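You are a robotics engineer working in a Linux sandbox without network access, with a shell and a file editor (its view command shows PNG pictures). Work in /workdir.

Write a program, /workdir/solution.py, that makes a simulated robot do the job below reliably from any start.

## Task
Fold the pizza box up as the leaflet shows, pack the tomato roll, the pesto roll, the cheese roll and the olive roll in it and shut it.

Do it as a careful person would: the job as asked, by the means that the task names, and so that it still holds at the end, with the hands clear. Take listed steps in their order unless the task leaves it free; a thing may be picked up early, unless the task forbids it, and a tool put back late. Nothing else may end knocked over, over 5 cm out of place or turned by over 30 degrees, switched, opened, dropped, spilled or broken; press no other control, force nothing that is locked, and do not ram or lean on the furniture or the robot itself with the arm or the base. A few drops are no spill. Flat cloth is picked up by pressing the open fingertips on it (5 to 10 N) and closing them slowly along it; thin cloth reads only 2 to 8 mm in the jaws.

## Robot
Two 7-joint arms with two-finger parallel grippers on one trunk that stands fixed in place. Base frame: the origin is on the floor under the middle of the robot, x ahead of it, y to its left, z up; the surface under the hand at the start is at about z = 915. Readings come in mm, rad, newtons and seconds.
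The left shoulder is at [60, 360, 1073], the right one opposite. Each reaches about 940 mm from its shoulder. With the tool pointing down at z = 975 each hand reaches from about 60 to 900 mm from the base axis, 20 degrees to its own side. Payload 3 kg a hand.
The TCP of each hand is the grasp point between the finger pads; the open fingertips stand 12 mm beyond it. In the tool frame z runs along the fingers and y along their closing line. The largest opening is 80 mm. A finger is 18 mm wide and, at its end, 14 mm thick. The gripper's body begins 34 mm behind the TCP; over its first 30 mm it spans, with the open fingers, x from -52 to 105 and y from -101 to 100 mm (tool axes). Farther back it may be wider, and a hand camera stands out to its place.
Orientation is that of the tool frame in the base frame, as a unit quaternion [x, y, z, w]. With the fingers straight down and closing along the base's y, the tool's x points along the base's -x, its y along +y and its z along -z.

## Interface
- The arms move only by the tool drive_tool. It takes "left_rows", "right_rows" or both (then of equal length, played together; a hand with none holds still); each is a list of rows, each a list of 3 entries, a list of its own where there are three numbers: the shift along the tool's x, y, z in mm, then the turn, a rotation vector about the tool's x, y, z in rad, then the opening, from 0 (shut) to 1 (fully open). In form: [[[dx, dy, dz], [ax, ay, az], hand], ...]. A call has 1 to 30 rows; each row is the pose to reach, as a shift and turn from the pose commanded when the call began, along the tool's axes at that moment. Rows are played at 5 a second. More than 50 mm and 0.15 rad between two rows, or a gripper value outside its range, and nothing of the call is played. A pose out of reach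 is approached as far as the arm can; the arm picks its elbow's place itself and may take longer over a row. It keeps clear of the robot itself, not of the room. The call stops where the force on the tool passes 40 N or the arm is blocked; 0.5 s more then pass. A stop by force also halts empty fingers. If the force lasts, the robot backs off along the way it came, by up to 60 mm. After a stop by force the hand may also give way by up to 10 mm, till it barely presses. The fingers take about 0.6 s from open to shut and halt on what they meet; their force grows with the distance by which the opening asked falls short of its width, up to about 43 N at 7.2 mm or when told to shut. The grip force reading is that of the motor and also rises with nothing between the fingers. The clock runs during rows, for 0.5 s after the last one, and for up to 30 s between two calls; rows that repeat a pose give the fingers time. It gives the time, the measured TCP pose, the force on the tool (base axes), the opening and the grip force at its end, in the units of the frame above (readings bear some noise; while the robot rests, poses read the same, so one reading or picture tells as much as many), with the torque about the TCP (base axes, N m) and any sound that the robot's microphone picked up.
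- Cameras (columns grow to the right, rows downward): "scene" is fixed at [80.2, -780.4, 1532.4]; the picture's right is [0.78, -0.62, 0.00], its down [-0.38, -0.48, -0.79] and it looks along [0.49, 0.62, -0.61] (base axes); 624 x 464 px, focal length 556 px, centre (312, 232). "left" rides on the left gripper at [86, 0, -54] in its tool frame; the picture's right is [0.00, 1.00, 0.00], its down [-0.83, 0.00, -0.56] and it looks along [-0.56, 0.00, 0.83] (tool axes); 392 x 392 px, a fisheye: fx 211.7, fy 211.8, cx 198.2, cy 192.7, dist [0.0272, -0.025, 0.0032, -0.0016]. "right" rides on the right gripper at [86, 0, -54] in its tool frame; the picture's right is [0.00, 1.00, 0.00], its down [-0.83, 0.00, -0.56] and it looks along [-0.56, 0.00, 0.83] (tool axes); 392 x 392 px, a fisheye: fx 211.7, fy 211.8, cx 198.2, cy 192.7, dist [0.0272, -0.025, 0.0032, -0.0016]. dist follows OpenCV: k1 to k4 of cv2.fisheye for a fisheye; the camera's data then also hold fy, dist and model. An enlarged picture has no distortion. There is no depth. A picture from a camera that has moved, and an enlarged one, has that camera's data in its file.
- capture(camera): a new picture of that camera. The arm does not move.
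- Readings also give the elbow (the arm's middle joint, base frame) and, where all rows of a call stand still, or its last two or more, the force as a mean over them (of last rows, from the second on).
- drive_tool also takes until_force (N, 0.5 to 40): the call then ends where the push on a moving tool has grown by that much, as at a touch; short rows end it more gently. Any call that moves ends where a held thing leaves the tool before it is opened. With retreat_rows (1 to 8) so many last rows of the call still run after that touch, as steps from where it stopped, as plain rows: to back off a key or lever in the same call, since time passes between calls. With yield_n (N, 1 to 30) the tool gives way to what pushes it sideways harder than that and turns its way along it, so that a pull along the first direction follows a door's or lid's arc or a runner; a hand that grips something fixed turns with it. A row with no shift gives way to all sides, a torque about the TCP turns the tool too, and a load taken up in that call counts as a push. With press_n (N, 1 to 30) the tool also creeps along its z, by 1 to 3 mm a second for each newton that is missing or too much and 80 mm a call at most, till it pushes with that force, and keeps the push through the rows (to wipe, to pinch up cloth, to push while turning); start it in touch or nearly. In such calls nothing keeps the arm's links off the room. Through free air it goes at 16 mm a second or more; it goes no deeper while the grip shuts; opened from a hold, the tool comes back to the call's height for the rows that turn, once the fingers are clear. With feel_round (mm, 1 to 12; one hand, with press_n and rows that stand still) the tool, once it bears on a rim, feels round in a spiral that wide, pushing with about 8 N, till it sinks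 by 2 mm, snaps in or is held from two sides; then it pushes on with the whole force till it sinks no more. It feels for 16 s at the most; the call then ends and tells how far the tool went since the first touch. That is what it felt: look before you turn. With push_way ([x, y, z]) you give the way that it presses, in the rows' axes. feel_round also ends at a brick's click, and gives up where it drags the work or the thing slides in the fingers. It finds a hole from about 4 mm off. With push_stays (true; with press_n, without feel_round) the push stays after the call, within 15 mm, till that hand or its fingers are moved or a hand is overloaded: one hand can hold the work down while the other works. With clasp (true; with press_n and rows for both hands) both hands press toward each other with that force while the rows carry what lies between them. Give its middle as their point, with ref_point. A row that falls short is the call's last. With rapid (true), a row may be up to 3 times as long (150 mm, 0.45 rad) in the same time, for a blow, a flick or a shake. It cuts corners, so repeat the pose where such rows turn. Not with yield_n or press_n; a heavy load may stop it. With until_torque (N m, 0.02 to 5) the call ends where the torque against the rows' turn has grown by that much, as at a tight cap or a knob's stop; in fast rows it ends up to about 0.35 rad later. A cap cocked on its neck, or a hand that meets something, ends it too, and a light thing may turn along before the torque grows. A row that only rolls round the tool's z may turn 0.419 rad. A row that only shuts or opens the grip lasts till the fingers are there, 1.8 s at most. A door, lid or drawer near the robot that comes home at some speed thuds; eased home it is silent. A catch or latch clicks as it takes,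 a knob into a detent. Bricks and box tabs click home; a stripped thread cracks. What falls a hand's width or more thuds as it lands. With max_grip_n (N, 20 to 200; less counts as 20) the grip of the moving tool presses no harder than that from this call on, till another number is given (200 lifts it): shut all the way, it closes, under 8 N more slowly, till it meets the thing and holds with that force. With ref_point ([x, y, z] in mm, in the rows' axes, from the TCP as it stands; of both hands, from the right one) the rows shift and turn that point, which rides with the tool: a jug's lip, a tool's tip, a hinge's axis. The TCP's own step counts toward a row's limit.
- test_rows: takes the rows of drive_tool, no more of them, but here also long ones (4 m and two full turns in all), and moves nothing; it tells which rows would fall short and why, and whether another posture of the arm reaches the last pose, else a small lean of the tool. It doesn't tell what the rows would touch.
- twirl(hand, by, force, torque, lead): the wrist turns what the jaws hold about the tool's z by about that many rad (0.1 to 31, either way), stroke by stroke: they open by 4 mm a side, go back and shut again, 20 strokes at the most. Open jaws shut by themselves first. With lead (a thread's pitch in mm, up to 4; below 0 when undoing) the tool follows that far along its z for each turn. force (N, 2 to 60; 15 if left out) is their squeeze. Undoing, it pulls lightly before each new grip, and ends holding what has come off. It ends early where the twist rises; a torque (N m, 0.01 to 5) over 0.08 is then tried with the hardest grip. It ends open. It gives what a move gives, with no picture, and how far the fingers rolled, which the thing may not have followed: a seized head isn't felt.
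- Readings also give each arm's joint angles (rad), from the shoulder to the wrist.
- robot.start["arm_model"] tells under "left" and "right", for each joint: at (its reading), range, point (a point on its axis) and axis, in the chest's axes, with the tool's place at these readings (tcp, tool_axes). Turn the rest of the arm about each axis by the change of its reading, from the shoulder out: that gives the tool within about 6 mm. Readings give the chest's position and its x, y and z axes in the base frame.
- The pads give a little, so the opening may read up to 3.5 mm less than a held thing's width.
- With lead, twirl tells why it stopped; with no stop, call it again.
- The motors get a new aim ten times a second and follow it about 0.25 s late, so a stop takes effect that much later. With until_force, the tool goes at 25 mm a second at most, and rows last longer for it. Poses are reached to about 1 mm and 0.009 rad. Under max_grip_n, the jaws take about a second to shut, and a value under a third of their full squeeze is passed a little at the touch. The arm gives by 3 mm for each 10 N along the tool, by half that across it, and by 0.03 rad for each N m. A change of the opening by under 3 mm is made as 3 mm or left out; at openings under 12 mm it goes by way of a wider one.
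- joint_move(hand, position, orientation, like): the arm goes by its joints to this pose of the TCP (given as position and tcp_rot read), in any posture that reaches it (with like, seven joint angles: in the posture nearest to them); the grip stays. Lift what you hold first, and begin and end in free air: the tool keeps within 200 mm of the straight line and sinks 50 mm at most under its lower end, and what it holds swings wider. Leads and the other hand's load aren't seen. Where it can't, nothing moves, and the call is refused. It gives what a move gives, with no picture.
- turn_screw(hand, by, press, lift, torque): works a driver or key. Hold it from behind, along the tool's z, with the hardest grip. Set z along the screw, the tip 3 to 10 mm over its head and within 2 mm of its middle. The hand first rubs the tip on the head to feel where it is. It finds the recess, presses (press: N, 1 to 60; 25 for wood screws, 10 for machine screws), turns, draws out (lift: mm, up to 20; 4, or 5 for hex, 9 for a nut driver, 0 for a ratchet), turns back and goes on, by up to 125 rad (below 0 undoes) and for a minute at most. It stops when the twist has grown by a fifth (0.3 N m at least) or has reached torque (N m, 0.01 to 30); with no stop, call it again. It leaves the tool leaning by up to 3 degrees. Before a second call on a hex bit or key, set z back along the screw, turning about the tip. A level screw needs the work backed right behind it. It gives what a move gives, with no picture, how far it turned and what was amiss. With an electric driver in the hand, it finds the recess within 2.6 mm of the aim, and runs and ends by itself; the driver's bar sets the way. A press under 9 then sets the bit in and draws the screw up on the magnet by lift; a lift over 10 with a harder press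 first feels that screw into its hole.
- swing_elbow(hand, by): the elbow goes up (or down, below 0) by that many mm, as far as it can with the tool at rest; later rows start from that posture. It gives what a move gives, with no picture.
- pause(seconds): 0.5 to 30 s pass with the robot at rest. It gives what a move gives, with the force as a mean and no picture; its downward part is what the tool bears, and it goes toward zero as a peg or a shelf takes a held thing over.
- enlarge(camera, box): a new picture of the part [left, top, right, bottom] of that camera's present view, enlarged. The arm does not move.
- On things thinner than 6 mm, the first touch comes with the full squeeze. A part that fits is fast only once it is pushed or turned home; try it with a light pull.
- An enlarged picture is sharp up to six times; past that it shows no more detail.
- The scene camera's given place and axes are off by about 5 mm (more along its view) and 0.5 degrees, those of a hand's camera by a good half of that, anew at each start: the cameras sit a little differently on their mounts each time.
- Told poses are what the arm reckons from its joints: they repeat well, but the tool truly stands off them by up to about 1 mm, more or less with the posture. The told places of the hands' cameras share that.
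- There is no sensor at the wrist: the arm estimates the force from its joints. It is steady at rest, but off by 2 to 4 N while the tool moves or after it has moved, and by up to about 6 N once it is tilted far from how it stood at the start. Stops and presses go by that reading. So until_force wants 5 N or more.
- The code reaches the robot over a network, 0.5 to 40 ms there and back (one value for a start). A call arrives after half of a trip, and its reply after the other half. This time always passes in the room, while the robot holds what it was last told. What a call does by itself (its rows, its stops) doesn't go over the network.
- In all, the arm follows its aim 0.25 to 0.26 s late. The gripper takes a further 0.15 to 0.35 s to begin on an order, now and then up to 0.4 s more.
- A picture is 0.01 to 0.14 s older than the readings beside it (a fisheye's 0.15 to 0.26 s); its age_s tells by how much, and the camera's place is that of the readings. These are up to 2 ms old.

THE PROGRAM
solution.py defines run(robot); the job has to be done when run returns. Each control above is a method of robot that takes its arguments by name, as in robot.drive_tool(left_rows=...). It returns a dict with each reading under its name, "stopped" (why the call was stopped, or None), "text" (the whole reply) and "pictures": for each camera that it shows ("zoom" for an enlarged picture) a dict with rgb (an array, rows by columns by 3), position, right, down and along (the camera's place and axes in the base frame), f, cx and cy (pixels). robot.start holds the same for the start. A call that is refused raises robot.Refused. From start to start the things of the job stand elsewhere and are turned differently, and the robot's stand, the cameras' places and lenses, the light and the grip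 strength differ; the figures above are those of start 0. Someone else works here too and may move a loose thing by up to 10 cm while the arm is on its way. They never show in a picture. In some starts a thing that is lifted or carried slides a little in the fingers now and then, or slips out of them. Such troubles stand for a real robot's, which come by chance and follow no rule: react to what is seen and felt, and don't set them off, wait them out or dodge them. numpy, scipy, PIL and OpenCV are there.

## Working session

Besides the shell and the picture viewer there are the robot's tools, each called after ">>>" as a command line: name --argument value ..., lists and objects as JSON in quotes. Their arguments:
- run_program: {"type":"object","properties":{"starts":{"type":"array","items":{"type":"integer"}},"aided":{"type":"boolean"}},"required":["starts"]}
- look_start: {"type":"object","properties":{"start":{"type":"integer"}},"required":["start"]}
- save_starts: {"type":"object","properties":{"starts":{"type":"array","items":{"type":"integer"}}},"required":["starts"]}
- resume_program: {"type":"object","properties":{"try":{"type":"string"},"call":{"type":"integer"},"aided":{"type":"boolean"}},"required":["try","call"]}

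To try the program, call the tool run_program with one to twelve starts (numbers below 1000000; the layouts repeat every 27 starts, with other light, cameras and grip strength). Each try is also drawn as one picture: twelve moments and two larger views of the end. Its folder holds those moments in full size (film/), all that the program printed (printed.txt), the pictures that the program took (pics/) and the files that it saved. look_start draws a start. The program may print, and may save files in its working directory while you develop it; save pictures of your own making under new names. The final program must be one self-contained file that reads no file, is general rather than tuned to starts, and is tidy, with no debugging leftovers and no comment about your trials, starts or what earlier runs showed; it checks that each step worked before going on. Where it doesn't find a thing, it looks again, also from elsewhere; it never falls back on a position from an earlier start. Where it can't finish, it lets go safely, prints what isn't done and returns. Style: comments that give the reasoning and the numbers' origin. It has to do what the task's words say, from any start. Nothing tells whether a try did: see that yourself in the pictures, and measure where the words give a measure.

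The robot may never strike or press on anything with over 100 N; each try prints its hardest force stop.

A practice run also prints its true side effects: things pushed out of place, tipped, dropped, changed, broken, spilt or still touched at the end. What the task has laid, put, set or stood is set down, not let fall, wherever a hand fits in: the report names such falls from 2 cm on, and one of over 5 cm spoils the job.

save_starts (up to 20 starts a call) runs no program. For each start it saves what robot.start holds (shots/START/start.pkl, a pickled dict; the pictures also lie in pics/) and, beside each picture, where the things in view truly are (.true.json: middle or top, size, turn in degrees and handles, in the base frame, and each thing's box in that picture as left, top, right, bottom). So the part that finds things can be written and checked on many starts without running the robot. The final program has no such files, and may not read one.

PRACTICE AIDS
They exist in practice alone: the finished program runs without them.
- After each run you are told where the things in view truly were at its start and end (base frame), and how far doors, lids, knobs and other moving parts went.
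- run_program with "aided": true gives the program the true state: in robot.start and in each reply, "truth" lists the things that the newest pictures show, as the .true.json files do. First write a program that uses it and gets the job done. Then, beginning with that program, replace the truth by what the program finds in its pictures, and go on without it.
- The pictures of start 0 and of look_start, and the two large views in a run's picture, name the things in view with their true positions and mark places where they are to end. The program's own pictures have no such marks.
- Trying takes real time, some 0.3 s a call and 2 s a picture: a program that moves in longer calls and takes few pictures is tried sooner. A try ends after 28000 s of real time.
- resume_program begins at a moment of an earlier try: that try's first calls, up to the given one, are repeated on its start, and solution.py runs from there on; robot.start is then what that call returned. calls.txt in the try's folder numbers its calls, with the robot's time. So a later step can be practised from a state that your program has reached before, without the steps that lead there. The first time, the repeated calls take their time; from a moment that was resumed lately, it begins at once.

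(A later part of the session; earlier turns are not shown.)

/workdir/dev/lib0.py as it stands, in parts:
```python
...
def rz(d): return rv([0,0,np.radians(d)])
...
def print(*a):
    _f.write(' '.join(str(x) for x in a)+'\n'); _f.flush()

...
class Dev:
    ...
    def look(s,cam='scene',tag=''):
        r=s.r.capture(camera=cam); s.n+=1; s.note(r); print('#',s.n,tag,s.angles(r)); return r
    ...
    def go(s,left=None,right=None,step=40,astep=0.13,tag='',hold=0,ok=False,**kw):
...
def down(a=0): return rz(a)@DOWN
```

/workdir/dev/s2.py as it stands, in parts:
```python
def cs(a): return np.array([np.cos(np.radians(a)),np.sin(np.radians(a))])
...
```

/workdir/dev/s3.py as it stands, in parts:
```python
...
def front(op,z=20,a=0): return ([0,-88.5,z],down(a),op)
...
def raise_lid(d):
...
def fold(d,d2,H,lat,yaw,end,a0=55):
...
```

```bash
cd /workdir && cat dev/s2.py && cat dev/s3.py && cat dev/e20.py && cat dev/e21.py
```

```text
def cs(a): return np.array([np.cos(np.radians(a)),np.sin(np.radians(a))])
def wall(g,op,v=-60,r=28,a=-90,N=(86.5,1.5),tilt=0):
    # face grip on the near side, which points g degrees above +u
    p=np.array(N)+r*cs(g)
    return ([p[0],v,p[1]],ry(90-g)@rx(tilt)@down(a),op)
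def about(pose,C,R,shift=(0,0,0)):
    C=np.array(C,float); return (C+R@(np.array(pose[0])-C)+shift,R@pose[1],pose[2])
def up(pose,dz,op=None): return (np.array(pose[0],float)+[0,0,dz],pose[1],pose[2] if op is None else op)
XE=435; TL=25; VG=-65
def lg(g,op,**k): return wall(g,op,v=VG,tilt=TL,**{'r':24,**k})
def reach(d,h,p): return np.linalg.norm(d.W(p)[:2]-[60,360 if h=='left' else -360])
def A(d):
    global TL
    xe=XE; yc=d.c[1]+5; TL=np.clip((-60-yc)/6,0,28)
    ln=np.clip((reach(d,'right',[-155,45,0])-730)/3.5,0,28); D=ry(ln)@down(180); z=.5+9*np.sin(np.radians(ln))
    d.go(right=[([-80,45,200],ry(ln)@down(90),1),([-158,45,60],D,1),([-158,45,z+8],D)])
    d.go(right=[([-158,45,z],D)],step=3)
    d.go(right=[([-143,45,z],D)],step=4)
    d.c=np.array([xe+76.5,yc,915.]); d.R=rz(180)
    d.go(right=[([-143,45,z],D)],step=8,tag='drag'); D=down(180)
    d.go(right=[([-148,45,30],D),([-130,45,100],D)])
    d.look('right'); d.frame()
    P=rx(-18)@D
    d.go(left=[([180,-200,200],ry(45)@rx(TL)@down(-90),.35),lg(0,.35,r=80)],right=[([-100,95,15],P,0)],tag='pre')
    d.go(right=[([-100,95,6],P)],step=4)
    d.go(right=[(d.tip('right'),P)],hold=3,tag='hold',press_n=12,push_stays=True)
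    d.go(left=[lg(0,.35)],step=15)
    d.go(left=[lg(0,0)],hold=3,tag='grip')
    Fc=np.array([-86.5,1.5])
    d.go(left=[lg(b,0,N=Fc+173*cs(b)) for b in np.arange(5,50.1,5)],step=20,hold=10,tag='lift'); d.zoom([0,50,60],220)
    d.go(left=[lg(max(b,12),0,N=Fc+173*cs(b)) for b in np.arange(40,-1,-10)],step=30,hold=3,tag='down')
    d.go(right=[([-100,95,60],P),([-140,20,70],D,0)]); d.sync('right'); d.zoom([0,50,20],200)
    k=np.clip(reach(d,'right',[-115,-126,0])-755,0,50)
    if k>0: d.c[0]-=k; d.go(left=[lg(12,0)],step=20)
def relocate(d):
    d.c[0]=XE+76.5; d.go(left=[lg(12,0),lg(40,0)])
    d.c[0]=max(XE+90,540)
    d.go(left=[lg(66,0),lg(100,0)],step=25,hold=8,tag='slide'); d.go(left=[lg(80,0)])
def sidepush(s,a,v,A):
    r=47.5 if a<90 else 36; p=np.array([86.5,1.5])+r*cs(a)+1.5*cs(a-90)
    if a<90: p[1]-=11
    return ([s*(p[0]+9),v,p[1]],down(A),0)
def Bf(d,a0=20):
    q=sidepush(-1,a0,-15,180); p=np.array(q[0])+[-10,0,0]
    d.go(right=[(p+[0,0,40],q[1],0),(p,q[1],0)],step=20)
    d.go(right=[sidepush(-1,a,-15,180) for a in np.arange(a0,61,6)],step=8,tag='far 60')
    d.go(right=[sidepush(-1,a,-15,180) for a in(68,76,85,95,105,115,125,132,138,146)],step=8,hold=20,tag='far 146'); d.zoom([-50,0,20],130)
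    d.go(right=[sidepush(-1,a,-15,180) for a in(120,100,85,70)]+[([-125,-15,90],down(180),0)],step=15); d.zoom([-50,0,20],130)
def earaxes(s,t,e): return np.array([s*cs(e)[0],t*cs(e)[1],0]),np.array([-s*cs(e)[1],t*cs(e)[0],0])
def earpose(s,t,e,sig=80,r=38,off=0):
    h=12+7*np.sin(np.radians(min(e,90))); n,dr=earaxes(s,t,e)
    k=min(e,100); m=np.radians(e-k)
    p=np.array([s*(86.5+30/np.tan(np.radians(sig))),t*88,h])+r*dr+(1.5+9*np.cos(m)+18*np.sin(m)+off)*n
    return (p,down(s*t*k)@ry(-8*max(0,1-e/70)),0)
def padpose(s,t,e,sig=84,r=36,off=0):
    # the pad of one finger of the open hand pushes the ear
    h=8+7*np.sin(np.radians(min(e,90))); n,dr=earaxes(s,t,e); k=min(e,90); m=np.radians(e-k); nk,dk=earaxes(s,t,k)
    p=np.array([s*(86.5+h/np.tan(np.radians(sig))),t*88,h])+r*dr+(1.5+9*np.sin(m)+off)*n
    L=rv(np.cross([0,0,1],nk)*np.radians(9*max(0,1-e/90)))
    return (p-40*L@nk,L@down(90+s*t*k),1)
def ear(d,h,s,t,f=earpose,top=127.5):
    q=f(s,t,0,off=16)
    d.go(**{h:[up(q,70),q]})
    d.go(**{h:[f(s,t,e) for e in np.arange(0,top+.1,7.5)]},hold=12,step=14,astep=.14,tag=f'ear {s} {t}')
    d.zoom([s*50,t*90,20],100)
    d.go(**{h:[f(s,t,e) for e in np.linspace(top,55,6)[1:]]+[up(f(s,t,55),70)]},step=30,astep=.14)
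def rgrip(op,g=80,v=58,tilt=-25): return wall(g,op,v=v,r=24,a=90,tilt=tilt)
def swap(d):
    d.go(left=[lg(55,0)]); d.go(left=[lg(55,.4)],hold=2); d.go(left=[lg(55,.4,r=90),([130,-190,100],down(-30),0)])
    q=rgrip(.4,60); d.go(right=[([150,120,120],q[1],.4),(q[0]+60*np.array([.5,0,.87]),q[1],.4)]); d.go(right=[q],step=25)
    d.go(right=[rgrip(0,60)],hold=3,tag='rgrip'); d.go(right=[rgrip(0)]); d.zoom([0,0,20],150)
def regrip(d,g,a,b):
    d.go(right=[rgrip(0,g,*a)]); d.go(right=[rgrip(.2,g,*a)],hold=2); d.go(right=[rgrip(.2,g,*b)],step=25); d.go(right=[rgrip(0,g,*b)],hold=3)
def pitch(d,P=55):
    d.go(left=[([60,-450,280],down(-60),1)])
    regrip(d,62,(58,-25),(-45,-5))
    way=[about(rgrip(0,62,-45,-5),[0,-91.5,1.5],rx(p),[0,0,min(1,p/20)]) for p in np.arange(0,P+.1,5)]
    d.go(right=way,hold=10,tag='pitch'); d.zoom([0,-50,60],200)
    d.go(right=way[::-1],step=30); d.zoom([0,-90,20],130)
    regrip(d,62,(-45,-5),(58,-25)); d.zoom([0,-90,20],130)
def dirn(a): return np.array([-cs(a)[0],cs(a)[1]])
C0=np.array([-91.5,1.5])
def chain(a,b,r): return C0+48*dirn(a)+7*dirn(a+b/2)+r*dirn(a+b)
def finger(p,lean,w,off,u=0):
    # the point of the inner finger's tip that lies off mm behind its pad face is put at p=(v,z)
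    R=rx(lean)@down(0); y=rx(lean)@np.array([0,1.,0])
    return (np.array([u,p[0],p[1]])-y*(w/2+off),R,w/80)
def E1(d,a0=26):
    W=50
    def p1(a): return finger(C0+102.5*dirn(a)+[-1.5,-11],0,W,15)
    q=p1(a0); p=np.array(q[0])+[0,-14,0]
    d.go(left=[(p+[0,0,80],q[1],W/80),(p,q[1],W/80)])
    d.go(left=[p1(a) for a in np.arange(a0,74.1,6)],tag='p1',step=12); d.zoom([0,-90,40],130)
    d.go(right=[rgrip(0,90)],tag='wall'); 
    d.go(left=[p1(a) for a in(80,86,90)],tag='p1b',step=12,hold=3); d.zoom([0,-90,40],130)
def E2(d):
    W=50
    def p2(b): return finger(chain(90,b,37+max(0,b-60)/3)+1.5*dirn(b),0,W,15)
    for B in((10,20,30,40),(50,60,70,80,90)):
        d.go(left=[p2(b) for b in B],tag=f'p2 {B[-1]}',hold=1,step=8); d.zoom([0,-90,40],130)
def E3(d):
    def inner(b):
        v,z=chain(90,b,32+3*(b-90)/90)+1.5*dirn(b); vo=-93.5-6*max(0,(120-b)/30); return finger((v,z),0,v-vo,0)
    for B in((96,102,108,114,120),(125,130,135,140,145,150),(155,160,165,170,175,180)):
        d.go(left=[inner(b) for b in B],tag=f'p3 {B[-1]}',hold=2); d.zoom([0,-90,40],130)
    q=inner(180)
    d.go(left=[(q[0],q[1],0)],hold=4,tag='pinch'); d.zoom([0,-90,40],130)
    d.go(left=[(q[0],q[1],.4)],hold=3); d.go(left=[up(q,100,.4)])
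    d.zoom([0,-90,40],130); d.look('left')
def seat(d):
    d.go(left=[([0,-88.5,d.tip('left')[2]],down(0),.4)],hold=2); d.go(left=[([0,-88.5,70],down(0),.4)])
    d.go(left=[([0,-86,70],down(0),0),([0,-86,58],down(0),0)],hold=2,step=10)
    d.go(left=[([0,-86,44],down(0),0)],until_force=12,ok=True,tag='seat',step=5); d.look('left')
    d.go(left=[([0,-86,75],down(0),0)]); d.look('left')
def earpinch(d,s):
    R=down(90-17.5*s); S=np.array([s,1,1])
    def q(x,v,op,z=10): return (S*[x,v,z],R,op/80)
    d.go(right=[q(74,122,46,80),q(74,122,46)],step=30)
    d.go(right=[q(74,65,46)],step=8,tag='push'); d.look('right')
    for w,x,v in((36,76,63),(28,77.5,61.5),(22,78,61),(0,78,61)):
        d.go(right=[q(x,v,w)],hold=3,tag=f'pinch {w}'); d.look('right')
    d.go(right=[q(78,61,0)],hold=20,tag='held'); d.look('right')
    d.go(right=[q(74,65,46)],hold=2); d.go(right=[q(74,115,46),q(74,115,46,80)],step=20); d.look('right')
def front(op,z=20,a=0): return ([0,-88.5,z],down(a),op)
def jaw(d2,H,lat,a,b,yaw):
    # a: the outer tip corner of the inner finger, b: the pad corner of the outer finger, both as (out from the crease, z)
    a=np.array(a,float); b=np.array(b,float); L=np.linalg.norm(b-a); e=(b-a)/L; w=L-15; m=b-e*w/2; d3=np.array([d2[0],d2[1],0.])
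    return (d3*(H+m[0])+np.array(lat,float)+[0,0,m[1]],rv(np.cross(d3,[0,0,1])*np.arctan2(e[1],e[0]))@down(yaw),min(1,w/80))
def lead(way,n=1):
    # the jaws get their order n rows before the arm
    return [(w[0],w[1],way[min(i+n,len(way)-1)][2]) for i,w in enumerate(way)]
BK=[0,91.5,1.5]
def raise_lid(d):
    F=[0,-93,0]; q=jaw((0,1),352,[0,0,0],(-83,39),(7,8),0)
    d.go(left=[about(front(0),F,rx(8))],right=[up(q,120)],step=30,tag='tilt'); d.zoom([0,200,30],220)
    d.go(right=[q],step=25)
    def hook(a):
        k=np.clip(a/20,0,1); rho=-19*(1-k); e=cs(rho); b1=np.array([91.5,1.5])+248*cs(a)+1.5*cs(a-90); b=b1-18*np.array([-e[1],e[0]])
        return jaw((0,1),0,[0,0,0],b-95*e,b,0)
    d.go(right=[hook(6)],step=8,tag='under'); d.zoom([0,300,30],130)
    d.go(right=[hook(a) for a in(9,12,15,18,21)],left=[about(front(0),F,rx(p)) for p in(7,5,3,1,0)],tag='21'); d.zoom([0,150,60],220)
    d.go(right=[hook(a) for a in(26,32,38,45)],tag='45'); d.look()
    d.go(right=[hook(a) for a in np.arange(52,99,6.5)],tag='97',hold=12); d.zoom([0,50,100],220)
    d.go(right=[hook(a) for a in np.arange(91,44,-6.5)]); d.look()
    d.go(right=[up(hook(45),70)])
def fold(d,d2,H,lat,yaw,end,a0=55):
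    J=lambda a,b: jaw(d2,H,lat,a,b,yaw); A=np.array([-67.5,0.])
    r=np.hypot(*(J((-47,39),(43,8))[0][1:]-[91.5,1.5]))
    def arc(a):
        q=J((-47,39),(43,8)); p=np.array([q[0][0],*(np.array([91.5,1.5])+r*cs(a+8))]); return (p,rx(min(15,a/2))@q[1],1)
    d.go(right=[up(arc(a0),60),arc(a0)])
    d.go(right=[arc(a) for a in np.arange(a0-10,5,-10)]+[J((-47,39),(43,8))],tag='pushed down',step=25); d.zoom(np.r_[np.array(d2)*H,20]+lat,120)
    d.go(right=[J((-65,39),(25,8))],step=6,tag='hooked'); d.look()
    d.go(right=[J((-67,28),(25,6)),J((-67.5,16),(25,4)),J((-67.5,7),(25,3)),J(A,(25,1))],step=5,tag='flat',hold=1); d.zoom(np.r_[np.array(d2)*H,20]+lat,120)
    B=np.array([(25,1),(16.5,7),(6.5,13),(-3.5,18),(-13.5,20),(-21.5,18),(-24.5,15.5)]); T=np.arange(0,end+.1,.5)
    P=np.c_[np.interp(T,range(7),B[:,0]),np.interp(T,range(7),B[:,1])]
    way=[J(A,b) for b in P]
    d.go(right=lead(way[:5]),tag='86'); d.look()
    d.go(right=lead(way[4:]),tag='folded',hold=15); d.zoom(np.r_[np.array(d2)*H,20]+lat,120)
    d.go(right=lead([J(A,b) for b in P[::-2]][:end-1]+[J(A,(20,20)),J(A+[0,10],(26,22))]),hold=1)
    q=J(A+[0,10],(26,22)); d.go(right=[about(q,BK,rx(a))[:1]+(rx(min(15,a/2))@q[1],1) for a in range(10,a0+1,10)],step=30); d.look()
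def main(robot):
    d=Dev(robot); d.scene=robot.start['pictures']['scene']
    A(d); Bf(d); ear(d,'right',-1,-1,padpose); ear(d,'right',-1,1,padpose)
    d.go(right=[([-20,240,150],down(0),0)])
    relocate(d); ear(d,'right',1,1); swap(d); ear(d,'left',1,-1); pitch(d); E1(d); E2(d); E3(d)
def main(robot):
    d=Dev(robot); d.op['left']=0; d.scene=d.look()['pictures']['scene']; d.c=np.array([544,-227.3,915.]); d.R=rz(180)
    d.go(right=[([0,200,150],down(0),1)])
    d.c+=[-14,100,0]; d.go(left=[front(0)],step=20)
    raise_lid(d)
    fold(d,(-1,0),81.5,[0,240,0],-90,6); fold(d,(1,0),81.5,[0,240,0],-90,6,40); fold(d,(0,1),312.6,[0,0,0],0,3,40)
```

```bash
cd /workdir && cat dev/dry.py && cat dev/fake.py && cat dev/lg.sh && cat dev/sheet.py && cat dev/rect.py; ls runs | tail -5
```

```text
import sys,os; sys.path.insert(0,'/workdir/dev'); from fake import *
# usage: dry.py [all] start:xe:xc ...   runs solution.py on the stand-in
BOX={0:(628,-220,174,435),1:(725,-241,193,585),4:(625,-111,182,435),6:(534,-223,176,285),7:(715,-87,150,535),8:(728,-338,195,585),3:(621,-218,190,385),12:(674,-289,157,535)}
os.chdir('/tmp'); every='all' in sys.argv
for a in [a for a in sys.argv[1:] if a!='all']:
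    n=int(a) if ',' not in a else 0; B=BOX[n] if ',' not in a else (int(a.split(',')[0])+190,int(a.split(',')[1]),180,int(a.split(',')[0])); G={}; exec(open('/workdir/solution.py').read(),G); f=Fake(n,B[:3],B[3]); G['XE']=B[3]; print('start',a)
    go=G['Dev'].go; fr=G['Dev'].frame; dt=f.drive_tool; reps=[]
    def dt2(**k):
        r=dt(**k); g,err,lim,low=f.res; reps.append((f.rep,g[0]<35 or max(err.values())>1 or min(low.values())<5)); return r
    f.drive_tool=dt2
    def go2(s,*a,**k):
        reps.clear(); r=go(s,*a,**k)
        for rep,bad in reps:
            if bad or (every and k.get('tag')): print('  ',s.n,k.get('tag',''),rep)
        return r
    G['Dev'].go=go2; G['Dev'].frame=lambda s: None if hasattr(s,'c') else fr(s)
    G['run'](f); print('   t',round(f.t))
# kinematic stand-in for the robot: reach, joint limits and clearances, no physics
import numpy as np,pickle,sys
from scipy.spatial.transform import Rotation as Rot
DH=[(0,.333,0),(0,0,-90),(0,.316,90),(.0825,0,90),(-.0825,.384,-90),(0,0,90),(.088,0,90)]
LO=np.array([-2.862,-1.728,-2.862,-3.037,-2.862,.017,-2.862]); HI=np.array([2.862,1.728,2.862,-.105,2.862,3.717,2.862])
SP={1:[(0,-.08,0,.055),(0,-.03,0,.06),(0,0,-.12,.06),(0,0,-.17,.06),(0,0,-.25,.07)],2:[(0,0,.03,.055),(0,0,.08,.055),(0,-.12,0,.055),(0,-.17,0,.055)],
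3:[(0,0,-.06,.05),(0,0,-.1,.06),(.08,.06,0,.052),(.08,.02,0,.052)],4:[(0,0,.02,.052),(0,0,.06,.052),(-.08,.095,0,.055),(-.08,.06,0,.052)],
5:[(0,.03,0,.05),(0,.082,0,.05),(0,0,-.22,.055),(0,.03,-.17,.055),(0,.05,-.12,.048),(0,.06,-.06,.048)],
6:[(0,0,0,.05),(.04,.015,0,.05),(.085,.035,0,.05),(.085,-.02,0,.05)],7:[(0,0,.07,.046),(.02,.04,.08,.025),(.04,.02,.08,.025),(.04,.06,.085,.02),(.06,.04,.085,.02)]}
HS=[(0,y,z,r) for y in(-78,-45,-15,15,45,78) for z,r in((-57,24),(-80,26))]+[(86,0,-60,20),(60,0,-70,16),(0,0,0,14),(0,0,-20,20)]
def Tm(a,d,al,q):
    ca,sa=np.cos(np.radians(al)),np.sin(np.radians(al)); c,s=np.cos(q),np.sin(q)
    return np.array([[c,-s,0,a*1000],[s*ca,c*ca,-sa,-sa*d*1000],[s*sa,c*sa,ca,ca*d*1000],[0,0,0,1]])
class Arm:
    def __init__(s,h,j):
        s.h=h; s.g=1 if h=='right' else -1; s.B=np.eye(4); s.B[:3,3]=[60,-360*s.g,740]
        s.q=np.array([s.g*j[0],j[1],s.g*j[2],-j[3],s.g*j[4],np.pi-j[5],s.g*(j[6]+np.pi/4)])
        s.E=np.eye(4); s.E[2,3]=207; s.E[:3,:3]=Rot.from_rotvec([0,0,np.pi-s.g*np.pi/4]).as_matrix()
    def fk(s,q):
        T=s.B; L=[]
        for (a,d,al),x in zip(DH,q): T=T@Tm(a,d,al,x); L.append(T)
        return L,T@s.E
    def ik(s,p,R):
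        q=s.q.copy()
        for i in range(60):
            L,T=s.fk(q); e=np.r_[(p-T[:3,3])/300,Rot.from_matrix(R@T[:3,:3].T).as_rotvec()]
            if i>4 and np.linalg.norm(e)<3e-4: break
            O=np.array([l[:3,3] for l in L]); Z=np.array([l[:3,2] for l in L])
            J=np.r_[np.cross(Z,T[:3,3]-O).T/300,Z.T]
            x=(2*q-LO-HI)/(HI-LO)
            if q[3]>-.48 and (np.linalg.pinv(J)@e)[3]>0: J[:,3]=0
            W=np.diag(np.where(abs(x)>.985,.02,1)); Ji=W@J.T@np.linalg.inv(J@W@J.T+(2e-4+.05*(e@e)*(i>8))*np.eye(6))
            dq=Ji@e
            if i<5:
                y=np.cross([0,0,1.],O[4]-O[1]); y/=np.linalg.norm(y); g=np.r_[np.cross(Z[:3],O[3]-O[:3])@y/300,0,0,0,0]
                n=-.25*x**15-.6*g*((O[3]-O[1])@y/300); n[2]-=.1*q[2]
                dq=dq+(np.eye(7)-Ji@J)@n
            dq*=min(1,.2/max(1e-9,abs(dq).max())); q=np.clip(q+dq,LO,HI); q[3]=min(q[3],-.47)
        L,T=s.fk(q); e=np.linalg.norm(p-T[:3,3])+300*np.linalg.norm(Rot.from_matrix(R@T[:3,:3].T).as_rotvec())
        if e<25: s.q=q
        return e
    def spheres(s):
        L,T=s.fk(s.q); o=[]
        for k,v in SP.items():
            v=np.array(v)*1000; o.append(np.c_[v[:,:3]@L[k-1][:3,:3].T+L[k-1][:3,3],v[:,3],np.full(len(v),k)])
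        v=np.array(HS,float); o.append(np.c_[v[:,:3]@T[:3,:3].T+T[:3,3],v[:,3],np.full(len(v),8)])
        return np.vstack(o)
class Refused(Exception): pass
class Fake:
    fake=True; Refused=Refused
    def __init__(s,start=0,box=None,xe=435,say=True):
        st=pickle.load(open(f'/workdir/shots/{start}/start.pkl','rb')); s.A={h:Arm(h,st[h+'_joint angles']) for h in('left','right')}
        s.w={'left':80,'right':80}; s.t=0; s.box=box; s.xe=xe; s.cmd={h:a.fk(a.q)[1] for h,a in s.A.items()}; s.pics=st['pictures']; s.start=s.reply(); s.rep=''
    def reply(s):
        r={'stopped':None,'text':'','t':round(s.t,1),'pictures':s.pics,'truth':[{'name':'pizza box','centre':[s.box[0],s.box[1],916],'yaw':s.box[2],'tilt':0}]}
        for h,a in s.A.items():
            T=s.cmd[h]; r.update({h+'_position':T[:3,3].tolist(),h+'_tcp_rot':Rot.from_matrix(T[:3,:3]).as_quat().tolist(),h+'_ft_force':[0,0,0],h+'_torque':[0,0,0],h+'_gripper_width':s.w[h],h+'_grip_force':0,h+'_joint angles':a.q.tolist(),h+'_elbow':a.fk(a.q)[0][3][:3,3].tolist()})
        return r
    def capture(s,**k): return s.reply()
    enlarge=pause=capture
    def gap(s):
        a,b=s.A['left'].spheres(),s.A['right'].spheres(); D=np.linalg.norm(a[:,None,:3]-b[None,:,:3],axis=2)-a[:,None,3]-b[None,:,3]
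        i,j=np.unravel_index(D.argmin(),D.shape); return D[i,j],int(a[i,4]),int(b[j,4])
    def drive_tool(s,left_rows=None,right_rows=None,**k):
        rows={h:r for h,r in(('left',left_rows),('right',right_rows)) if r}; c0=dict(s.cmd); g=(999,0,0); err={h:0 for h in rows}; lim={h:(9,0) for h in rows}; low={h:999 for h in rows}
        for i in range(len(next(iter(rows.values())))):
            for h,r in rows.items():
                D=np.eye(4); D[:3,3]=r[i][0]; D[:3,:3]=Rot.from_rotvec(r[i][1]).as_matrix(); T=c0[h]@D
                assert np.linalg.norm(T[:3,3]-s.cmd[h][:3,3])<50.01, 'row too long'
                s.cmd[h]=T; s.w[h]=max(2.6,80*r[i][2]); a=s.A[h]
                err[h]=max(err[h],a.ik(T[:3,3],T[:3,:3])); m=np.minimum(a.q-LO,HI-a.q); m[3]=min(m[3],-.47-a.q[3]); lim[h]=min(lim[h],(m.min(),m.argmin()+1))
                P=a.spheres(); P=P[(P[:,4]>2)&((P[:,4]<8)|(P[:,3]>20))]; dx=np.maximum(0,s.xe-P[:,0]); low[h]=min(low[h],(np.hypot(dx,np.maximum(0,P[:,2]-915))-P[:,3]).min())
            g=min(g,s.gap()); s.t+=.2
        s.t+=.5; s.res=(g,err,lim,low)
        s.rep=f'gap {g[0]:.0f} L{g[1]}R{g[2]} '+' '.join(f"{h[0]}: "+(f'ERR {err[h]:.0f} ' if err[h]>1 else '')+f'lim {lim[h][0]:.2f} j{lim[h][1]} low {low[h]:.0f}' for h in rows)
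        return s.reply()
#!/bin/bash
# show only tagged moves, pictures and trouble
grep -vE "^# [0-9]+  t [0-9.]+ [LR] tip.* g [0-9.]+ other [0-9]+  $" runs/$(printf %03d $1)_*/log.txt | cut -c1-${2:-260}
import sys,glob
from PIL import Image,ImageDraw
# usage: sheet.py run [cols] [w] [pattern/ids...]
run=sorted(glob.glob(f'/workdir/runs/{int(sys.argv[1]):03d}_*'))[0]
cols=int(sys.argv[2]); w=int(sys.argv[3]); sel=sys.argv[4:]
fs=[f for f in sorted(glob.glob(run+'/pics/*.png')) if not f.split('/')[-1].startswith('000')]
if sel and sel[0]=='film': fs=sorted(glob.glob(run+'/film/*.png')); sel=sel[1:]
if sel:
    if sel[0].isdigit(): fs=[f for f in fs if int(f.split('/')[-1].split('_')[0]) in map(int,sel)]
    else: fs=[f for f in fs if sel[0] in f.split('/')[-1]]
ims=[Image.open(f).convert('RGB') for f in fs]
h=max(int(w*i.height/i.width) for i in ims) if all(i.width==i.height for i in ims) else int(w*464/624)
W=Image.new('RGB',(w*cols,h*((len(ims)+cols-1)//cols)))
for k,(i,f) in enumerate(zip(ims,fs)):
    s=min(w/i.width,h/i.height); i=i.resize((int(i.width*s),int(i.height*s)),Image.LANCZOS); ImageDraw.Draw(i).text((3,3),f.split('/')[-1][:-4],fill=(255,255,0)); W.paste(i,((k%cols)*w,(k//cols)*h))
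W.save('/workdir/pics/s.png'); print(W.size,len(ims))
import json,numpy as np,cv2,glob,sys
def proj(C,P):
    d=P-np.array(C['position']); x=d@np.array(C['right']); y=d@np.array(C['down']); z=d@np.array(C['along'])
    if C.get('model')=='fisheye':
        r=np.hypot(x,y); t=np.arctan2(r,z); k=C['dist']; td=t*(1+k[0]*t**2+k[1]*t**4+k[2]*t**6+k[3]*t**8); s=td/np.maximum(r,1e-9)
        return C['cx']+C['f']*x*s,C['cy']+C['fy']*y*s
    return C['cx']+C['f']*x/z,C['cy']+C['f']*y/z
def rect(f,c,yaw,U,V,s,z=918):
    C=json.load(open(f[:-4]+'.json')); im=cv2.imread(f)
    v,u=np.meshgrid(np.arange(V[0],V[1],1/s),np.arange(U[0],U[1],1/s)); a=np.radians(yaw)
    P=np.stack([c[0]+u*np.cos(a)-v*np.sin(a),c[1]+u*np.sin(a)+v*np.cos(a),u*0+z],-1)
    x,y=proj(C,P); return cv2.remap(im,x.astype('f4'),y.astype('f4'),cv2.INTER_CUBIC)
if __name__=='__main__':
    fs=sorted(glob.glob('runs/024*/pics/*zoom.png')); print(fs); s=2.6
    parts=[rect(fs[k],(628,-220),174,(-150,150),V,s) for k,V in((0,(-215,0)),(2,(0,160)),(4,(160,370)))]
    im=np.hstack(parts); im=cv2.convertScaleAbs(im,alpha=1.5)
    for v in range(-200,370,20): x=int((v+215)*s); cv2.line(im,(x,0),(x,8),(255,255,255)); cv2.putText(im,str(v),(x-12,20),0,.33,(255,255,255)); cv2.line(im,(x,int(150*s)-3),(x,int(150*s)+3),(255,255,255))
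    for u in range(-140,150,10):
        y=int((u+150)*s); cv2.putText(im,str(u),(0,y+3),0,.3,(255,255,255))
        for v in range(-200,370,20): cv2.circle(im,(int((v+215)*s),y),1,(255,255,0),-1) if u%20==0 else None
    cv2.imwrite('pics/s.png',im); print(im.shape)
027_start0
028_start0
029_start0
030_start0
031_start0
```

```bash
cd /workdir && dev/lg.sh 031 220 | tail -50; cat runs/031_start0/calls.txt | tail -12 | cut -c1-200
```

```text
# 4 drag t 11.7 R tip [-142.8   45.9    0.4] err [ 0.2  0.9 -0.1] F [-2.1  1.5  1.6] w 80.0 g 0.1 other 1  
# 6   | box [511.0, -209.0, 917.0] 180.0 tilt 0
# 7 pre t 18.1 L tip [166.6 -59.9   1.4] err [ 0.1  0.1 -0.1] F [1.8 3.2 0.2] w 28.2 g 0.0 R tip [-120.6    0.2    9.9] err [ 0.4  0.2 -0.1] F [-0.5  0.5  0.1] w 80.0 g 0.0 other 4  
# 9 hold t 20.6 R tip [-120.5    0.1    3.1] err [0. 0. 0.] F [ 0.6  0.1 10.9] w 80.0 g 0.0 other 4  
# 11 grip t 23.6 L tip [114.2 -60.    1.8] err [-0.3 -0.   0.3] F [ 1.2  4.  -0.5] w 2.6 g 43.0 other 11  
# 12 lift t 25.5 L tip [ 82.8 -60.1 114. ] err [0. 0. 0.] F [ 5.5 -2.1 -0.5] w 2.6 g 43.1 other 13  ['left hand out of reach, approached as far as the arm can: row 7 (row 7: the arm would meet the other arm; short by 8.0
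# 13  L_side=24 R_side=8 back_wall=7 | box [524.0, -209.0, 966.0] 180.0 tilt 31
# 14  L_side=24 R_side=8 back_wall=7 | box [524.0, -209.0, 966.0] 180.0 tilt 31
# 15  L_side=24 R_side=8 back_wall=7 L_lid_wing=2 | box [524.0, -209.0, 966.0] 180.0 tilt 31
124 202.7 s capture
125 204.8 s drive_tool
126 204.8 s capture
127 206.1 s drive_tool
128 206.1 s capture
129 208.2 s drive_tool
130 208.2 s capture
131 213.0 s drive_tool
132 213.0 s capture
133 214.1 s drive_tool
134 216.0 s drive_tool
135 216.0 s capture
```

```bash
cd /workdir && ls runs/031_start0 runs/031_start0/film | head -40; dev/lg.sh 31 200 | tail -12; python3 -c "
import json
for t in json.load(open('shots/0/pics/000_scene.true.json')) if True else []: print(json.dumps(t)[:330])
" 2>&1 | head -40
```

```text
runs/031_start0:
calls.txt
film
film.png
joints.txt
log.txt
pics
printed.txt
solution.py

runs/031_start0/film:
00_164s.png
01_174s.png
02_174s.png
03_184s.png
04_184s.png
05_194s.png
06_194s.png
07_205s.png
08_205s.png
09_216s.png
10_216s.png
11_216s.png
# 31  inner_wall=99 front_wall=90 L_back_ear=123 wall_top=82 R_front_ear=90 L_side=89 R_side=89 R_back_ear=101 L_lid_wing=10 | box [545.0, -227.0, 917.0] -179.0 tilt 0
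# 32 pinch 36 t 202.7 R tip [-76.4  63.3   9.6] err [-0.4  0.3 -0.4] F [0.6 1.2 0.4] w 36.5 g 0.7 other 3  
# 33  inner_wall=99 front_wall=90 L_back_ear=132 wall_top=82 R_front_ear=90 L_side=89 R_side=89 R_back_ear=101 L_lid_wing=10 | box [545.0, -227.0, 917.0] -179.0 tilt 0
# 34 pinch 28 t 204.8 R tip [-78.1  61.3   9.6] err [-0.6 -0.2 -0.4] F [-0.2  1.9 -0.6] w 26.2 g 1.1 other 2  
# 35  inner_wall=99 front_wall=90 L_back_ear=145 wall_top=82 R_front_ear=90 L_side=89 R_side=89 R_back_ear=101 L_lid_wing=10 | box [543.0, -227.0, 917.0] 180.0 tilt 0
# 36 pinch 22 t 206.1 R tip [-78.6  61.5   9.5] err [-0.6  0.5 -0.5] F [-1.4  1.3 -0.9] w 20.8 g 1.6 other 3  
# 37  inner_wall=99 front_wall=90 L_back_ear=153 wall_top=82 R_front_ear=90 L_side=90 R_side=89 R_back_ear=101 L_lid_wing=10 | box [542.0, -227.0, 917.0] 179.0 tilt 0
# 38 pinch 0 t 208.2 R tip [-80.   61.5  10. ] err [-2.   0.5  0. ] F [-5.2  1.3  0.4] w 10.6 g 38.2 other 6  
# 39  L_back_ear=172 inner_wall=99 front_wall=90 wall_top=82 R_front_ear=90 L_side=90 R_side=89 R_back_ear=101 L_lid_wing=10 | box [539.0, -228.0, 917.0] 179.0 tilt 0
# 40 held t 213.0 R tip [-80.1  61.5  10. ] err [-2.1  0.5  0. ] F [-5.4  1.1  0.4] w 10.6 g 38.7 other 6  
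# 41  L_back_ear=172 inner_wall=99 front_wall=90 wall_top=82 R_front_ear=90 L_side=90 R_side=89 R_back_ear=101 L_lid_wing=10 | box [539.0, -228.0, 917.0] 179.0 tilt 0
# 44  inner_wall=99 front_wall=90 wall_top=82 R_front_ear=90 L_back_ear=102 R_side=89 L_side=91 L_lid_wing=10 R_back_ear=101 | box [544.0, -227.0, 917.0] -180.0 tilt 0
"time_s"
"things"
```

```bash
cd /workdir && python3 -c "
import json
for t in json.load(open('shots/0/pics/000_scene.true.json'))['things']: print(json.dumps(t)[:400])
" 2>&1 | head -40; python3 - <<'E'
from PIL import Image
i=Image.open('/workdir/pics/leaf.png'); print(i.size); i.thumbnail((800,600)); i.save('/workdir/pics/s.png')
E
```

```text
{"name": "pizza box", "centre": [628.0, -220.0, 916.0], "size": [173.0, 183.0, 3.0], "yaw": 174.0, "tilt": 0, "foot_top_z": [915.0, 918.0], "box": [295, 205, 435, 293]}
{"name": "tomato roll", "centre": [637.0, 67.0, 929.0], "size": [52.0, 52.0, 20.0], "yaw": -88.0, "tilt": 0, "foot_top_z": [919.0, 939.0], "box": [262, 163, 287, 182]}
{"name": "pizza box inside", "top": [627.0, -221.0, 918.0], "size": [146.0, 146.0], "yaw": 174.0}
{"name": "pesto roll", "centre": [634.0, 151.0, 929.0], "size": [52.0, 52.0, 20.0], "yaw": -18.0, "tilt": 0, "foot_top_z": [919.0, 939.0], "box": [240, 148, 264, 167]}
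{"name": "cheese roll", "centre": [553.0, 64.0, 929.0], "size": [52.0, 52.0, 20.0], "yaw": 52.0, "tilt": 0, "foot_top_z": [919.0, 939.0], "box": [229, 176, 255, 197]}
{"name": "olive roll", "centre": [550.0, 147.0, 929.0], "size": [52.0, 52.0, 20.0], "yaw": 122.0, "tilt": 0, "foot_top_z": [919.0, 939.0], "box": [207, 161, 232, 180]}
{"name": "pizza box right back ear", "centre": [505.0, -322.0, 916.0], "handles": [[507.0, -343.0, 916.0]], "moves": "turns", "axis": [-0.99, 0.11, 0.0], "pivot": [507.0, -295.0, 916.0], "now": 0.0, "shut_open": [90.0, 0.0], "box": [328, 292, 370, 322]}
{"name": "pizza box right side", "centre": [518.0, -207.0, 916.0], "moves": "turns", "axis": [0.11, 0.99, 0.0], "pivot": [542.0, -210.0, 916.0], "now": 0.0, "shut_open": [90.0, 0.0], "box": [273, 235, 352, 303]}
{"name": "pizza box back wall", "centre": [615.0, -335.0, 916.0], "moves": "turns", "axis": [-0.99, 0.11, 0.0], "pivot": [617.0, -311.0, 916.0], "now": -0.0, "shut_open": [90.0, 0.0], "box": [353, 256, 454, 312]}
{"name": "pizza box right lid wing", "centre": [502.0, -437.0, 916.0], "handles": [[488.0, -446.0, 916.0]], "moves": "turns", "axis": [0.11, 0.99, 0.0], "pivot": [521.0, -435.0, 916.0], "now": 0.0, "shut_open": [90.0, 0.0], "box": [369, 312, 447, 390]}
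{"name": "pizza box lid", "centre": [603.0, -444.0, 916.0], "moves": "turns", "axis": [-0.99, 0.11, 0.0], "pivot": [612.0, -358.0, 916.0], "now": 0.0, "shut_open": [90.0, 0.0], "box": [373, 273, 535, 389]}
{"name": "pizza box right front ear", "centre": [531.0, -91.0, 916.0], "handles": [[537.0, -68.0, 916.0]], "moves": "turns", "axis": [0.99, -0.11, 0.0], "pivot": [527.0, -120.0, 916.0], "now": -0.0, "shut_open": [90.0, 0.0], "box": [263, 219, 294, 243]}
{"name": "pizza box left back ear", "centre": [725.0, -346.0, 916.0], "handles": [[713.0, -365.0, 916.0]], "moves": "turns", "axis": [-0.99, 0.11, 0.0], "pivot": [728.0, -319.0, 916.0], "now": 0.0, "shut_open": [90.0, 0.0], "box": [435, 246, 472, 273]}
{"name": "pizza box front wall", "centre": [640.0, -104.0, 916.0], "moves": "turns", "axis": [0.99, -0.11, 0.0], "pivot": [638.0, -128.0, 916.0], "now": -0.0, "shut_open": [90.0, 0.0], "box": [281, 194, 371, 234]}
{"name": "pizza box left side", "centre": [738.0, -232.0, 916.0], "moves": "turns", "axis": [-0.11, -0.99, 0.0], "pivot": [714.0, -229.0, 916.0], "now": 0.0, "shut_open": [90.0, 0.0], "box": [373, 199, 454, 255]}
{"name": "kitchen scale tare button", "centre": [726.0, 277.0, 934.0], "handles": [[726.0, 277.0, 936.0]], "moves": "slides", "axis": [0.0, 0.0, -1.0], "now": -0.0, "shut_open": [0.0, 2.0]}
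(1872, 928)
```

View /workdir/runs/031_start0/film/11_216s.png

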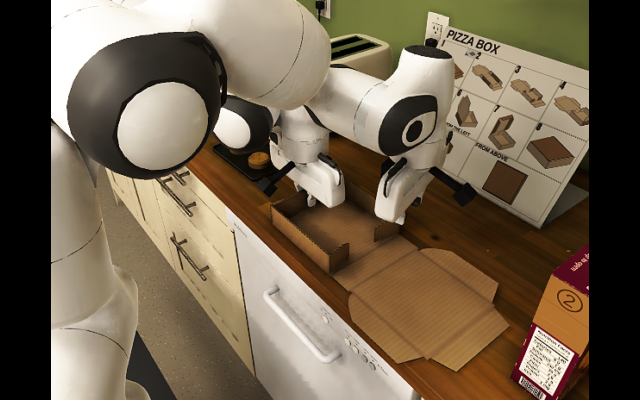

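```bash
cd /workdir && python3 - <<'E'
s=open('dev/s3.py').read()
s=s.replace("k=np.clip(a/20,0,1); rho=-19*(1-k); e=cs(rho); b1=np.array([91.5,1.5])+248*cs(a)+1.5*cs(a-90); b=b1-18*np.array([-e[1],e[0]])",
"rho=np.interp(a,[0,20,45,97],[-19,0,0,-42]); e=cs(rho); b1=np.array([91.5,1.5])+np.interp(a,[45,97],[248,240])*cs(a)+1.5*cs(a-90); b=b1-np.interp(a,[55,80],[18,0])*np.array([-e[1],e[0]])")
open('dev/s3.py','w').write(s)
E
cat > dev/e21d.py <<'E'
def main(robot):
    d=Dev(robot); d.op['left']=0; d.scene=d.look()['pictures']['scene']; d.c=np.array([544,-227.3,915.]); d.R=rz(180)
    if getattr(robot,'fake',0): d.go(left=[front(0)],right=[([0,200,150],down(90),1)])
    d.go(right=[([0,200,150],down(0),1)])
    d.c+=[0,100,0]; d.go(left=[front(0)],step=20)
    raise_lid(d)
    fold(d,(-1,0),81.5,[0,240,0],-90,6); fold(d,(1,0),81.5,[0,240,0],-90,6,40); fold(d,(0,1),312.6,[0,0,0],0,3,40)
E
cat dev/lib0.py dev/s2.py dev/s3.py dev/e21d.py > solution.py; python3 dev/dry.py all 0
```

```text
start 0
   5 tilt gap 227 L8R8 l: lim 1.05 j4 low 54 r: lim 0.79 j4 low 157
   8 under gap 211 L8R8 r: lim 0.66 j4 low 38
   10 21 gap 168 L8R8 l: lim 1.06 j4 low 55 r: lim 0.65 j4 low 58
   12 45 gap 147 L8R8 r: lim 0.68 j4 low 136
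   14 97 gap 66 L6R8 r: lim 0.82 j4 low 218
   20 pushed down gap 70 L6R5 r: lim 0.26 j7 low 37
   22 hooked gap 144 L8R8 r: lim 0.52 j7 low 37
   24 flat gap 123 L8R5 r: lim 0.52 j7 low 39
   26 86 gap 123 L8R5 r: lim 0.52 j7 low 38
   28 folded gap 122 L8R8 r: lim 0.49 j4 low 24
   34 pushed down gap 114 L8R8 r: lim 0.10 j4 low 59
   36 hooked gap 144 L8R8 r: lim 0.12 j4 low 52
   38 flat gap 134 L8R8 r: lim 0.19 j4 low 45
   40 86 gap 127 L8R8 r: lim 0.39 j4 low 38
   42 folded gap 122 L8R8 r: lim 0.52 j7 low 24
   48 pushed down gap 177 L8R8 r: lim 0.71 j4 low 37
   50 hooked gap 209 L8R8 r: lim 0.69 j4 low 37
   52 flat gap 176 L8R5 r: lim 0.61 j4 low 39
   54 86 gap 157 L8R8 r: lim 0.61 j4 low 38
   56 folded gap 145 L8R8 r: lim 0.61 j4 low 32
   t 77
```

>>> resume_program --try "031_start0" --call 135 --aided true

```text
start 0: the program ran to its end; ended at 256 s after 33 calls; force stops 1, the hardest at 40 N; side effects: pizza box front is still touched; pizza box inner is still touched; pizza box lid is still touched; pizza box left dust is still touched; picture: runs/032_start0/film.png
truly, at the start (base frame, mm): pizza box middle [628.0, -220.0, 916.0], turned 174.0 degrees; tomato roll middle [637.0, 67.0, 929.0], turned -88.0 degrees; pizza box inside top [627.0, -221.0, 918.0], turned 174.0 degrees; pesto roll middle [634.0, 151.0, 929.0], turned -18.0 degrees; cheese roll middle [553.0, 64.0, 929.0], turned 52.0 degrees; olive roll middle [550.0, 147.0, 929.0], turned 122.0 degrees; pizza box right back ear middle [505.0, -322.0, 916.0], turned to 0.0 degrees (shut 90.0, open 0.0); pizza box right side middle [518.0, -207.0, 916.0], turned to 0.0 degrees (shut 90.0, open 0.0); pizza box back wall middle [615.0, -335.0, 916.0],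 turned to -0.0 degrees (shut 90.0, open 0.0); pizza box right lid wing middle [502.0, -437.0, 916.0], turned to 0.0 degrees (shut 90.0, open 0.0); pizza box lid middle [603.0, -444.0, 916.0], turned to 0.0 degrees (shut 90.0, open 0.0); pizza box right front ear middle [531.0, -91.0, 916.0], turned to -0.0 degrees (shut 90.0, open 0.0); pizza box left back ear middle [725.0, -346.0, 916.0], turned to 0.0 degrees (shut 90.0, open 0.0); pizza box front wall middle [640.0, -104.0, 916.0], turned to -0.0 degrees (shut 90.0, open 0.0); pizza box left side middle [738.0, -232.0, 916.0], turned to 0.0 degrees (shut 90.0, open 0.0); kitchen scale tare button middle [726.0, 277.0, 934.0], slid to -0.0 (shut 0.0, open 2.0)
truly, at the end (base frame, mm): pizza box middle [541.0, -127.0, 918.0], turned 178.0 degrees; tomato roll middle [637.0, 67.0, 929.0], turned -88.0 degrees; pizza box inside top [541.0, -128.0, 919.0], turned 178.0 degrees; pesto roll middle [634.0, 151.0, 929.0], turned -18.0 degrees; cheese roll middle [553.0, 64.0, 929.0], turned 52.0 degrees; olive roll middle [550.0, 147.0, 929.0], turned 122.0 degrees; pizza box inner wall middle [545.0, -42.0, 944.0], turned to 99.4 degrees (shut 90.0, open 0.0); pizza box front wall middle [545.0, -35.0, 943.0], turned to 89.6 degrees (shut 90.0, open 0.0); pizza box wall top middle [545.0, -39.0, 967.0], turned to 81.1 degrees (shut 90.0, open 0.0); pizza box left lid wing middle [622.0, -359.0, 934.0], turned to 66.0 degrees (shut 90.0, open 0.0); pizza box right front ear middle [487.0, -36.0, 943.0], turned to 89.6 degrees (shut 90.0, open 0.0); pizza box lid middle [532.0, -353.0, 916.0], turned to -0.0 degrees (shut 90.0, open 0.0); pizza box lid flap middle [528.0, -458.0, 917.0], turned to 1.4 degrees (shut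 90.0, open 0.0); pizza box right side middle [454.0, -123.0, 942.0], turned to 88.7 degrees (shut 90.0, open 0.0); pizza box left side middle [628.0, -130.0, 942.0], turned to 90.6 degrees (shut 90.0, open 0.0); pizza box back wall middle [537.0, -242.0, 917.0], turned to 0.6 degrees (shut 90.0, open 0.0)
truly, parts that move: pizza box right back ear turns from 90 (shut) to 0 (open) degrees: 0 at the start, 0 to 172 on the way, 101.2 at the end; pizza box right side turns from 90 (shut) to 0 (open) degrees: 0 at the start, 0 to 89.6 on the way, 88.7 at the end; pizza box back wall turns from 90 (shut) to 0 (open) degrees: -0 at the start, -0.4 to 13.1 on the way, 0.6 at the end; pizza box right lid wing turns from 90 (shut) to 0 (open) degrees: 0 at the start, 0 to 0 on the way, 0 at the end; pizza box lid turns from 90 (shut) to 0 (open) degrees: 0 at the start, -3.3 to 14.1 on the way, -0 at the end; pizza box right front ear turns from 90 (shut) to 0 (open) degrees: -0 at the start, -0 to 89.9 on the way, 89.6 at the end; pizza box left back ear turns from 90 (shut) to 0 (open) degrees: 0 at the start, 0 to 172 on the way, 101.5 at the end; pizza box front wall turns from 90 (shut) to 0 (open) degrees: -0 at the start, -0 to 90.4 on the way, 89.6 at the end
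```

```bash
cd /workdir && dev/lg.sh 32 400 | sed -E 's/(inner_wall|front_wall|wall_top|[LR]_front_ear|[LR]_side)=[0-9-]+ //g' | cut -c1-230; python3 dev/sheet.py 32 3 420 zoom
```

```text
# 1  L_back_ear=102 L_lid_wing=10 R_back_ear=101 | box [544.0, -227.0, 917.0] -180.0 tilt 0
# 5 tilt t 223.3 L tip [ -0.3 -91.4  21.2] err [-0.3 -0.   0.8] F [-1.1  0.3  0.1] w 9.0 g 43.0 R tip [ -0.6 321.1 139.9] err [-0.6  0.1 -1.2] F [ 0.1  0.  -0.1] w 79.7 g 0.0 other 1  
# 6  lid=-1 L_lid_wing=10 | box [546.0, -126.0, 931.0] 180.0 tilt 8
# 8 under t 226.2 R tip [ -0.7 296.   17.2] err [-0.7  0.8 -0.4] F [-0.   5.6  0.5] w 80.0 g 1.5 other 5  
# 9  lid_flap=4 lid=-2 L_lid_wing=10 | box [546.0, -124.0, 928.0] 180.0 tilt 7
# 10 21 t 227.7 L tip [ -0.1 -88.9  20.7] err [-0.1 -0.5  0.7] F [-1.1 -1.4 -0.1] w 9.0 g 42.9 R tip [ -0.6 283.5  69.8] err [-0.6 -0.1 -1.2] F [-0.1  2.4 -0.5] w 79.7 g 0.2 other 2  
# 11  lid_flap=2 lid=11 L_lid_wing=10 | box [546.0, -127.0, 919.0] -180.0 tilt 0
# 12 45 t 229.1 R tip [ -0.1 228.6 157.2] err [-0.1  0.7 -0.6] F [ 0.1  1.4 -1.3] w 79.7 g 0.4 other 4  
# 13  lid_flap=2 lid=14 L_lid_wing=10 | box [546.0, -127.0, 919.0] -180.0 tilt 1
# 14 97 t 233.6 R tip [ -0.5  33.8 267.6] err [-0.5  1.8  1.2] F [ 1.   1.4 -2.3] w 79.7 g 0.1 other 2  
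# 15  lid_flap=2 lid=10 | box [546.0, -127.0, 918.0] -180.0 tilt 0
# 17  lid_flap=2 lid=1 L_lid_wing=10 | box [546.0, -127.0, 918.0] -180.0 tilt 0
# 20 pushed down t 242.7 R tip [-86.9 238.8  20.7] err [-0.3 -1.1 -0.4] F [1.1 0.9 1.9] w 79.7 g 0.5 other 2  
# 21  L_lid_wing=10 lid=-3 lid_flap=1 back_wall=13 | box [546.0, -127.0, 917.0] -180.0 tilt 0
# 22 hooked t 243.8 R tip [-69.  239.6  19.9] err [-0.4 -0.3 -1.1] F [-0.4  0.8  0. ] w 79.7 g 0.2 other 2  
# 23  L_lid_wing=10 lid=-3 lid_flap=1 back_wall=13 | box [546.0, -127.0, 917.0] -180.0 tilt 0
# 24 flat t 245.8 R tip [-68.  240.2   2.7] err [-0.6  0.2  2.1] F [-1.8  3.4  7.3] w 79.4 g 0.0 other 5  
# 25  L_lid_wing=38 lid_flap=1 | box [545.0, -126.0, 917.0] 180.0 tilt 0
# 26 86 t 247.7 R tip [-59.  241.    9.6] err [-0.8  1.   1.8] F [-5.   1.8  4.5] w 60.8 g 1.4 other 3  
# 27  L_lid_wing=74 lid_flap=1 | box [543.0, -127.0, 917.0] 179.0 tilt 0
# 28 folded t 253.3 R tip [-45.2 239.9  13.5] err [-2.5 -0.   3.1] F [-6.4  2.3  8.8] w 31.0 g 2.5 other 3  
# 29  L_lid_wing=115 lid_flap=1 back_wall=1 | box [540.0, -127.0, 918.0] 177.0 tilt 1
# 30  t 255.7 R tip [-54.9 239.6  17.5] err [0. 0. 0.] F [-0.2  0.6  2.3] w 74.2 g 0.5 other 1 stopped in row 6 (right hand): the force on the tool passed its limit at 40 N (the reading 
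# 31  L_lid_wing=66 lid_flap=1 back_wall=1 | box [541.0, -127.0, 917.0] 178.0 tilt 1
# 32  L_lid_wing=66 lid_flap=1 back_wall=1 | box [541.0, -127.0, 917.0] 178.0 tilt 1
# 33  L_lid_wing=66 lid_flap=1 back_wall=1 | box [541.0, -127.0, 917.0] 178.0 tilt 1
(1260, 936) 7
```

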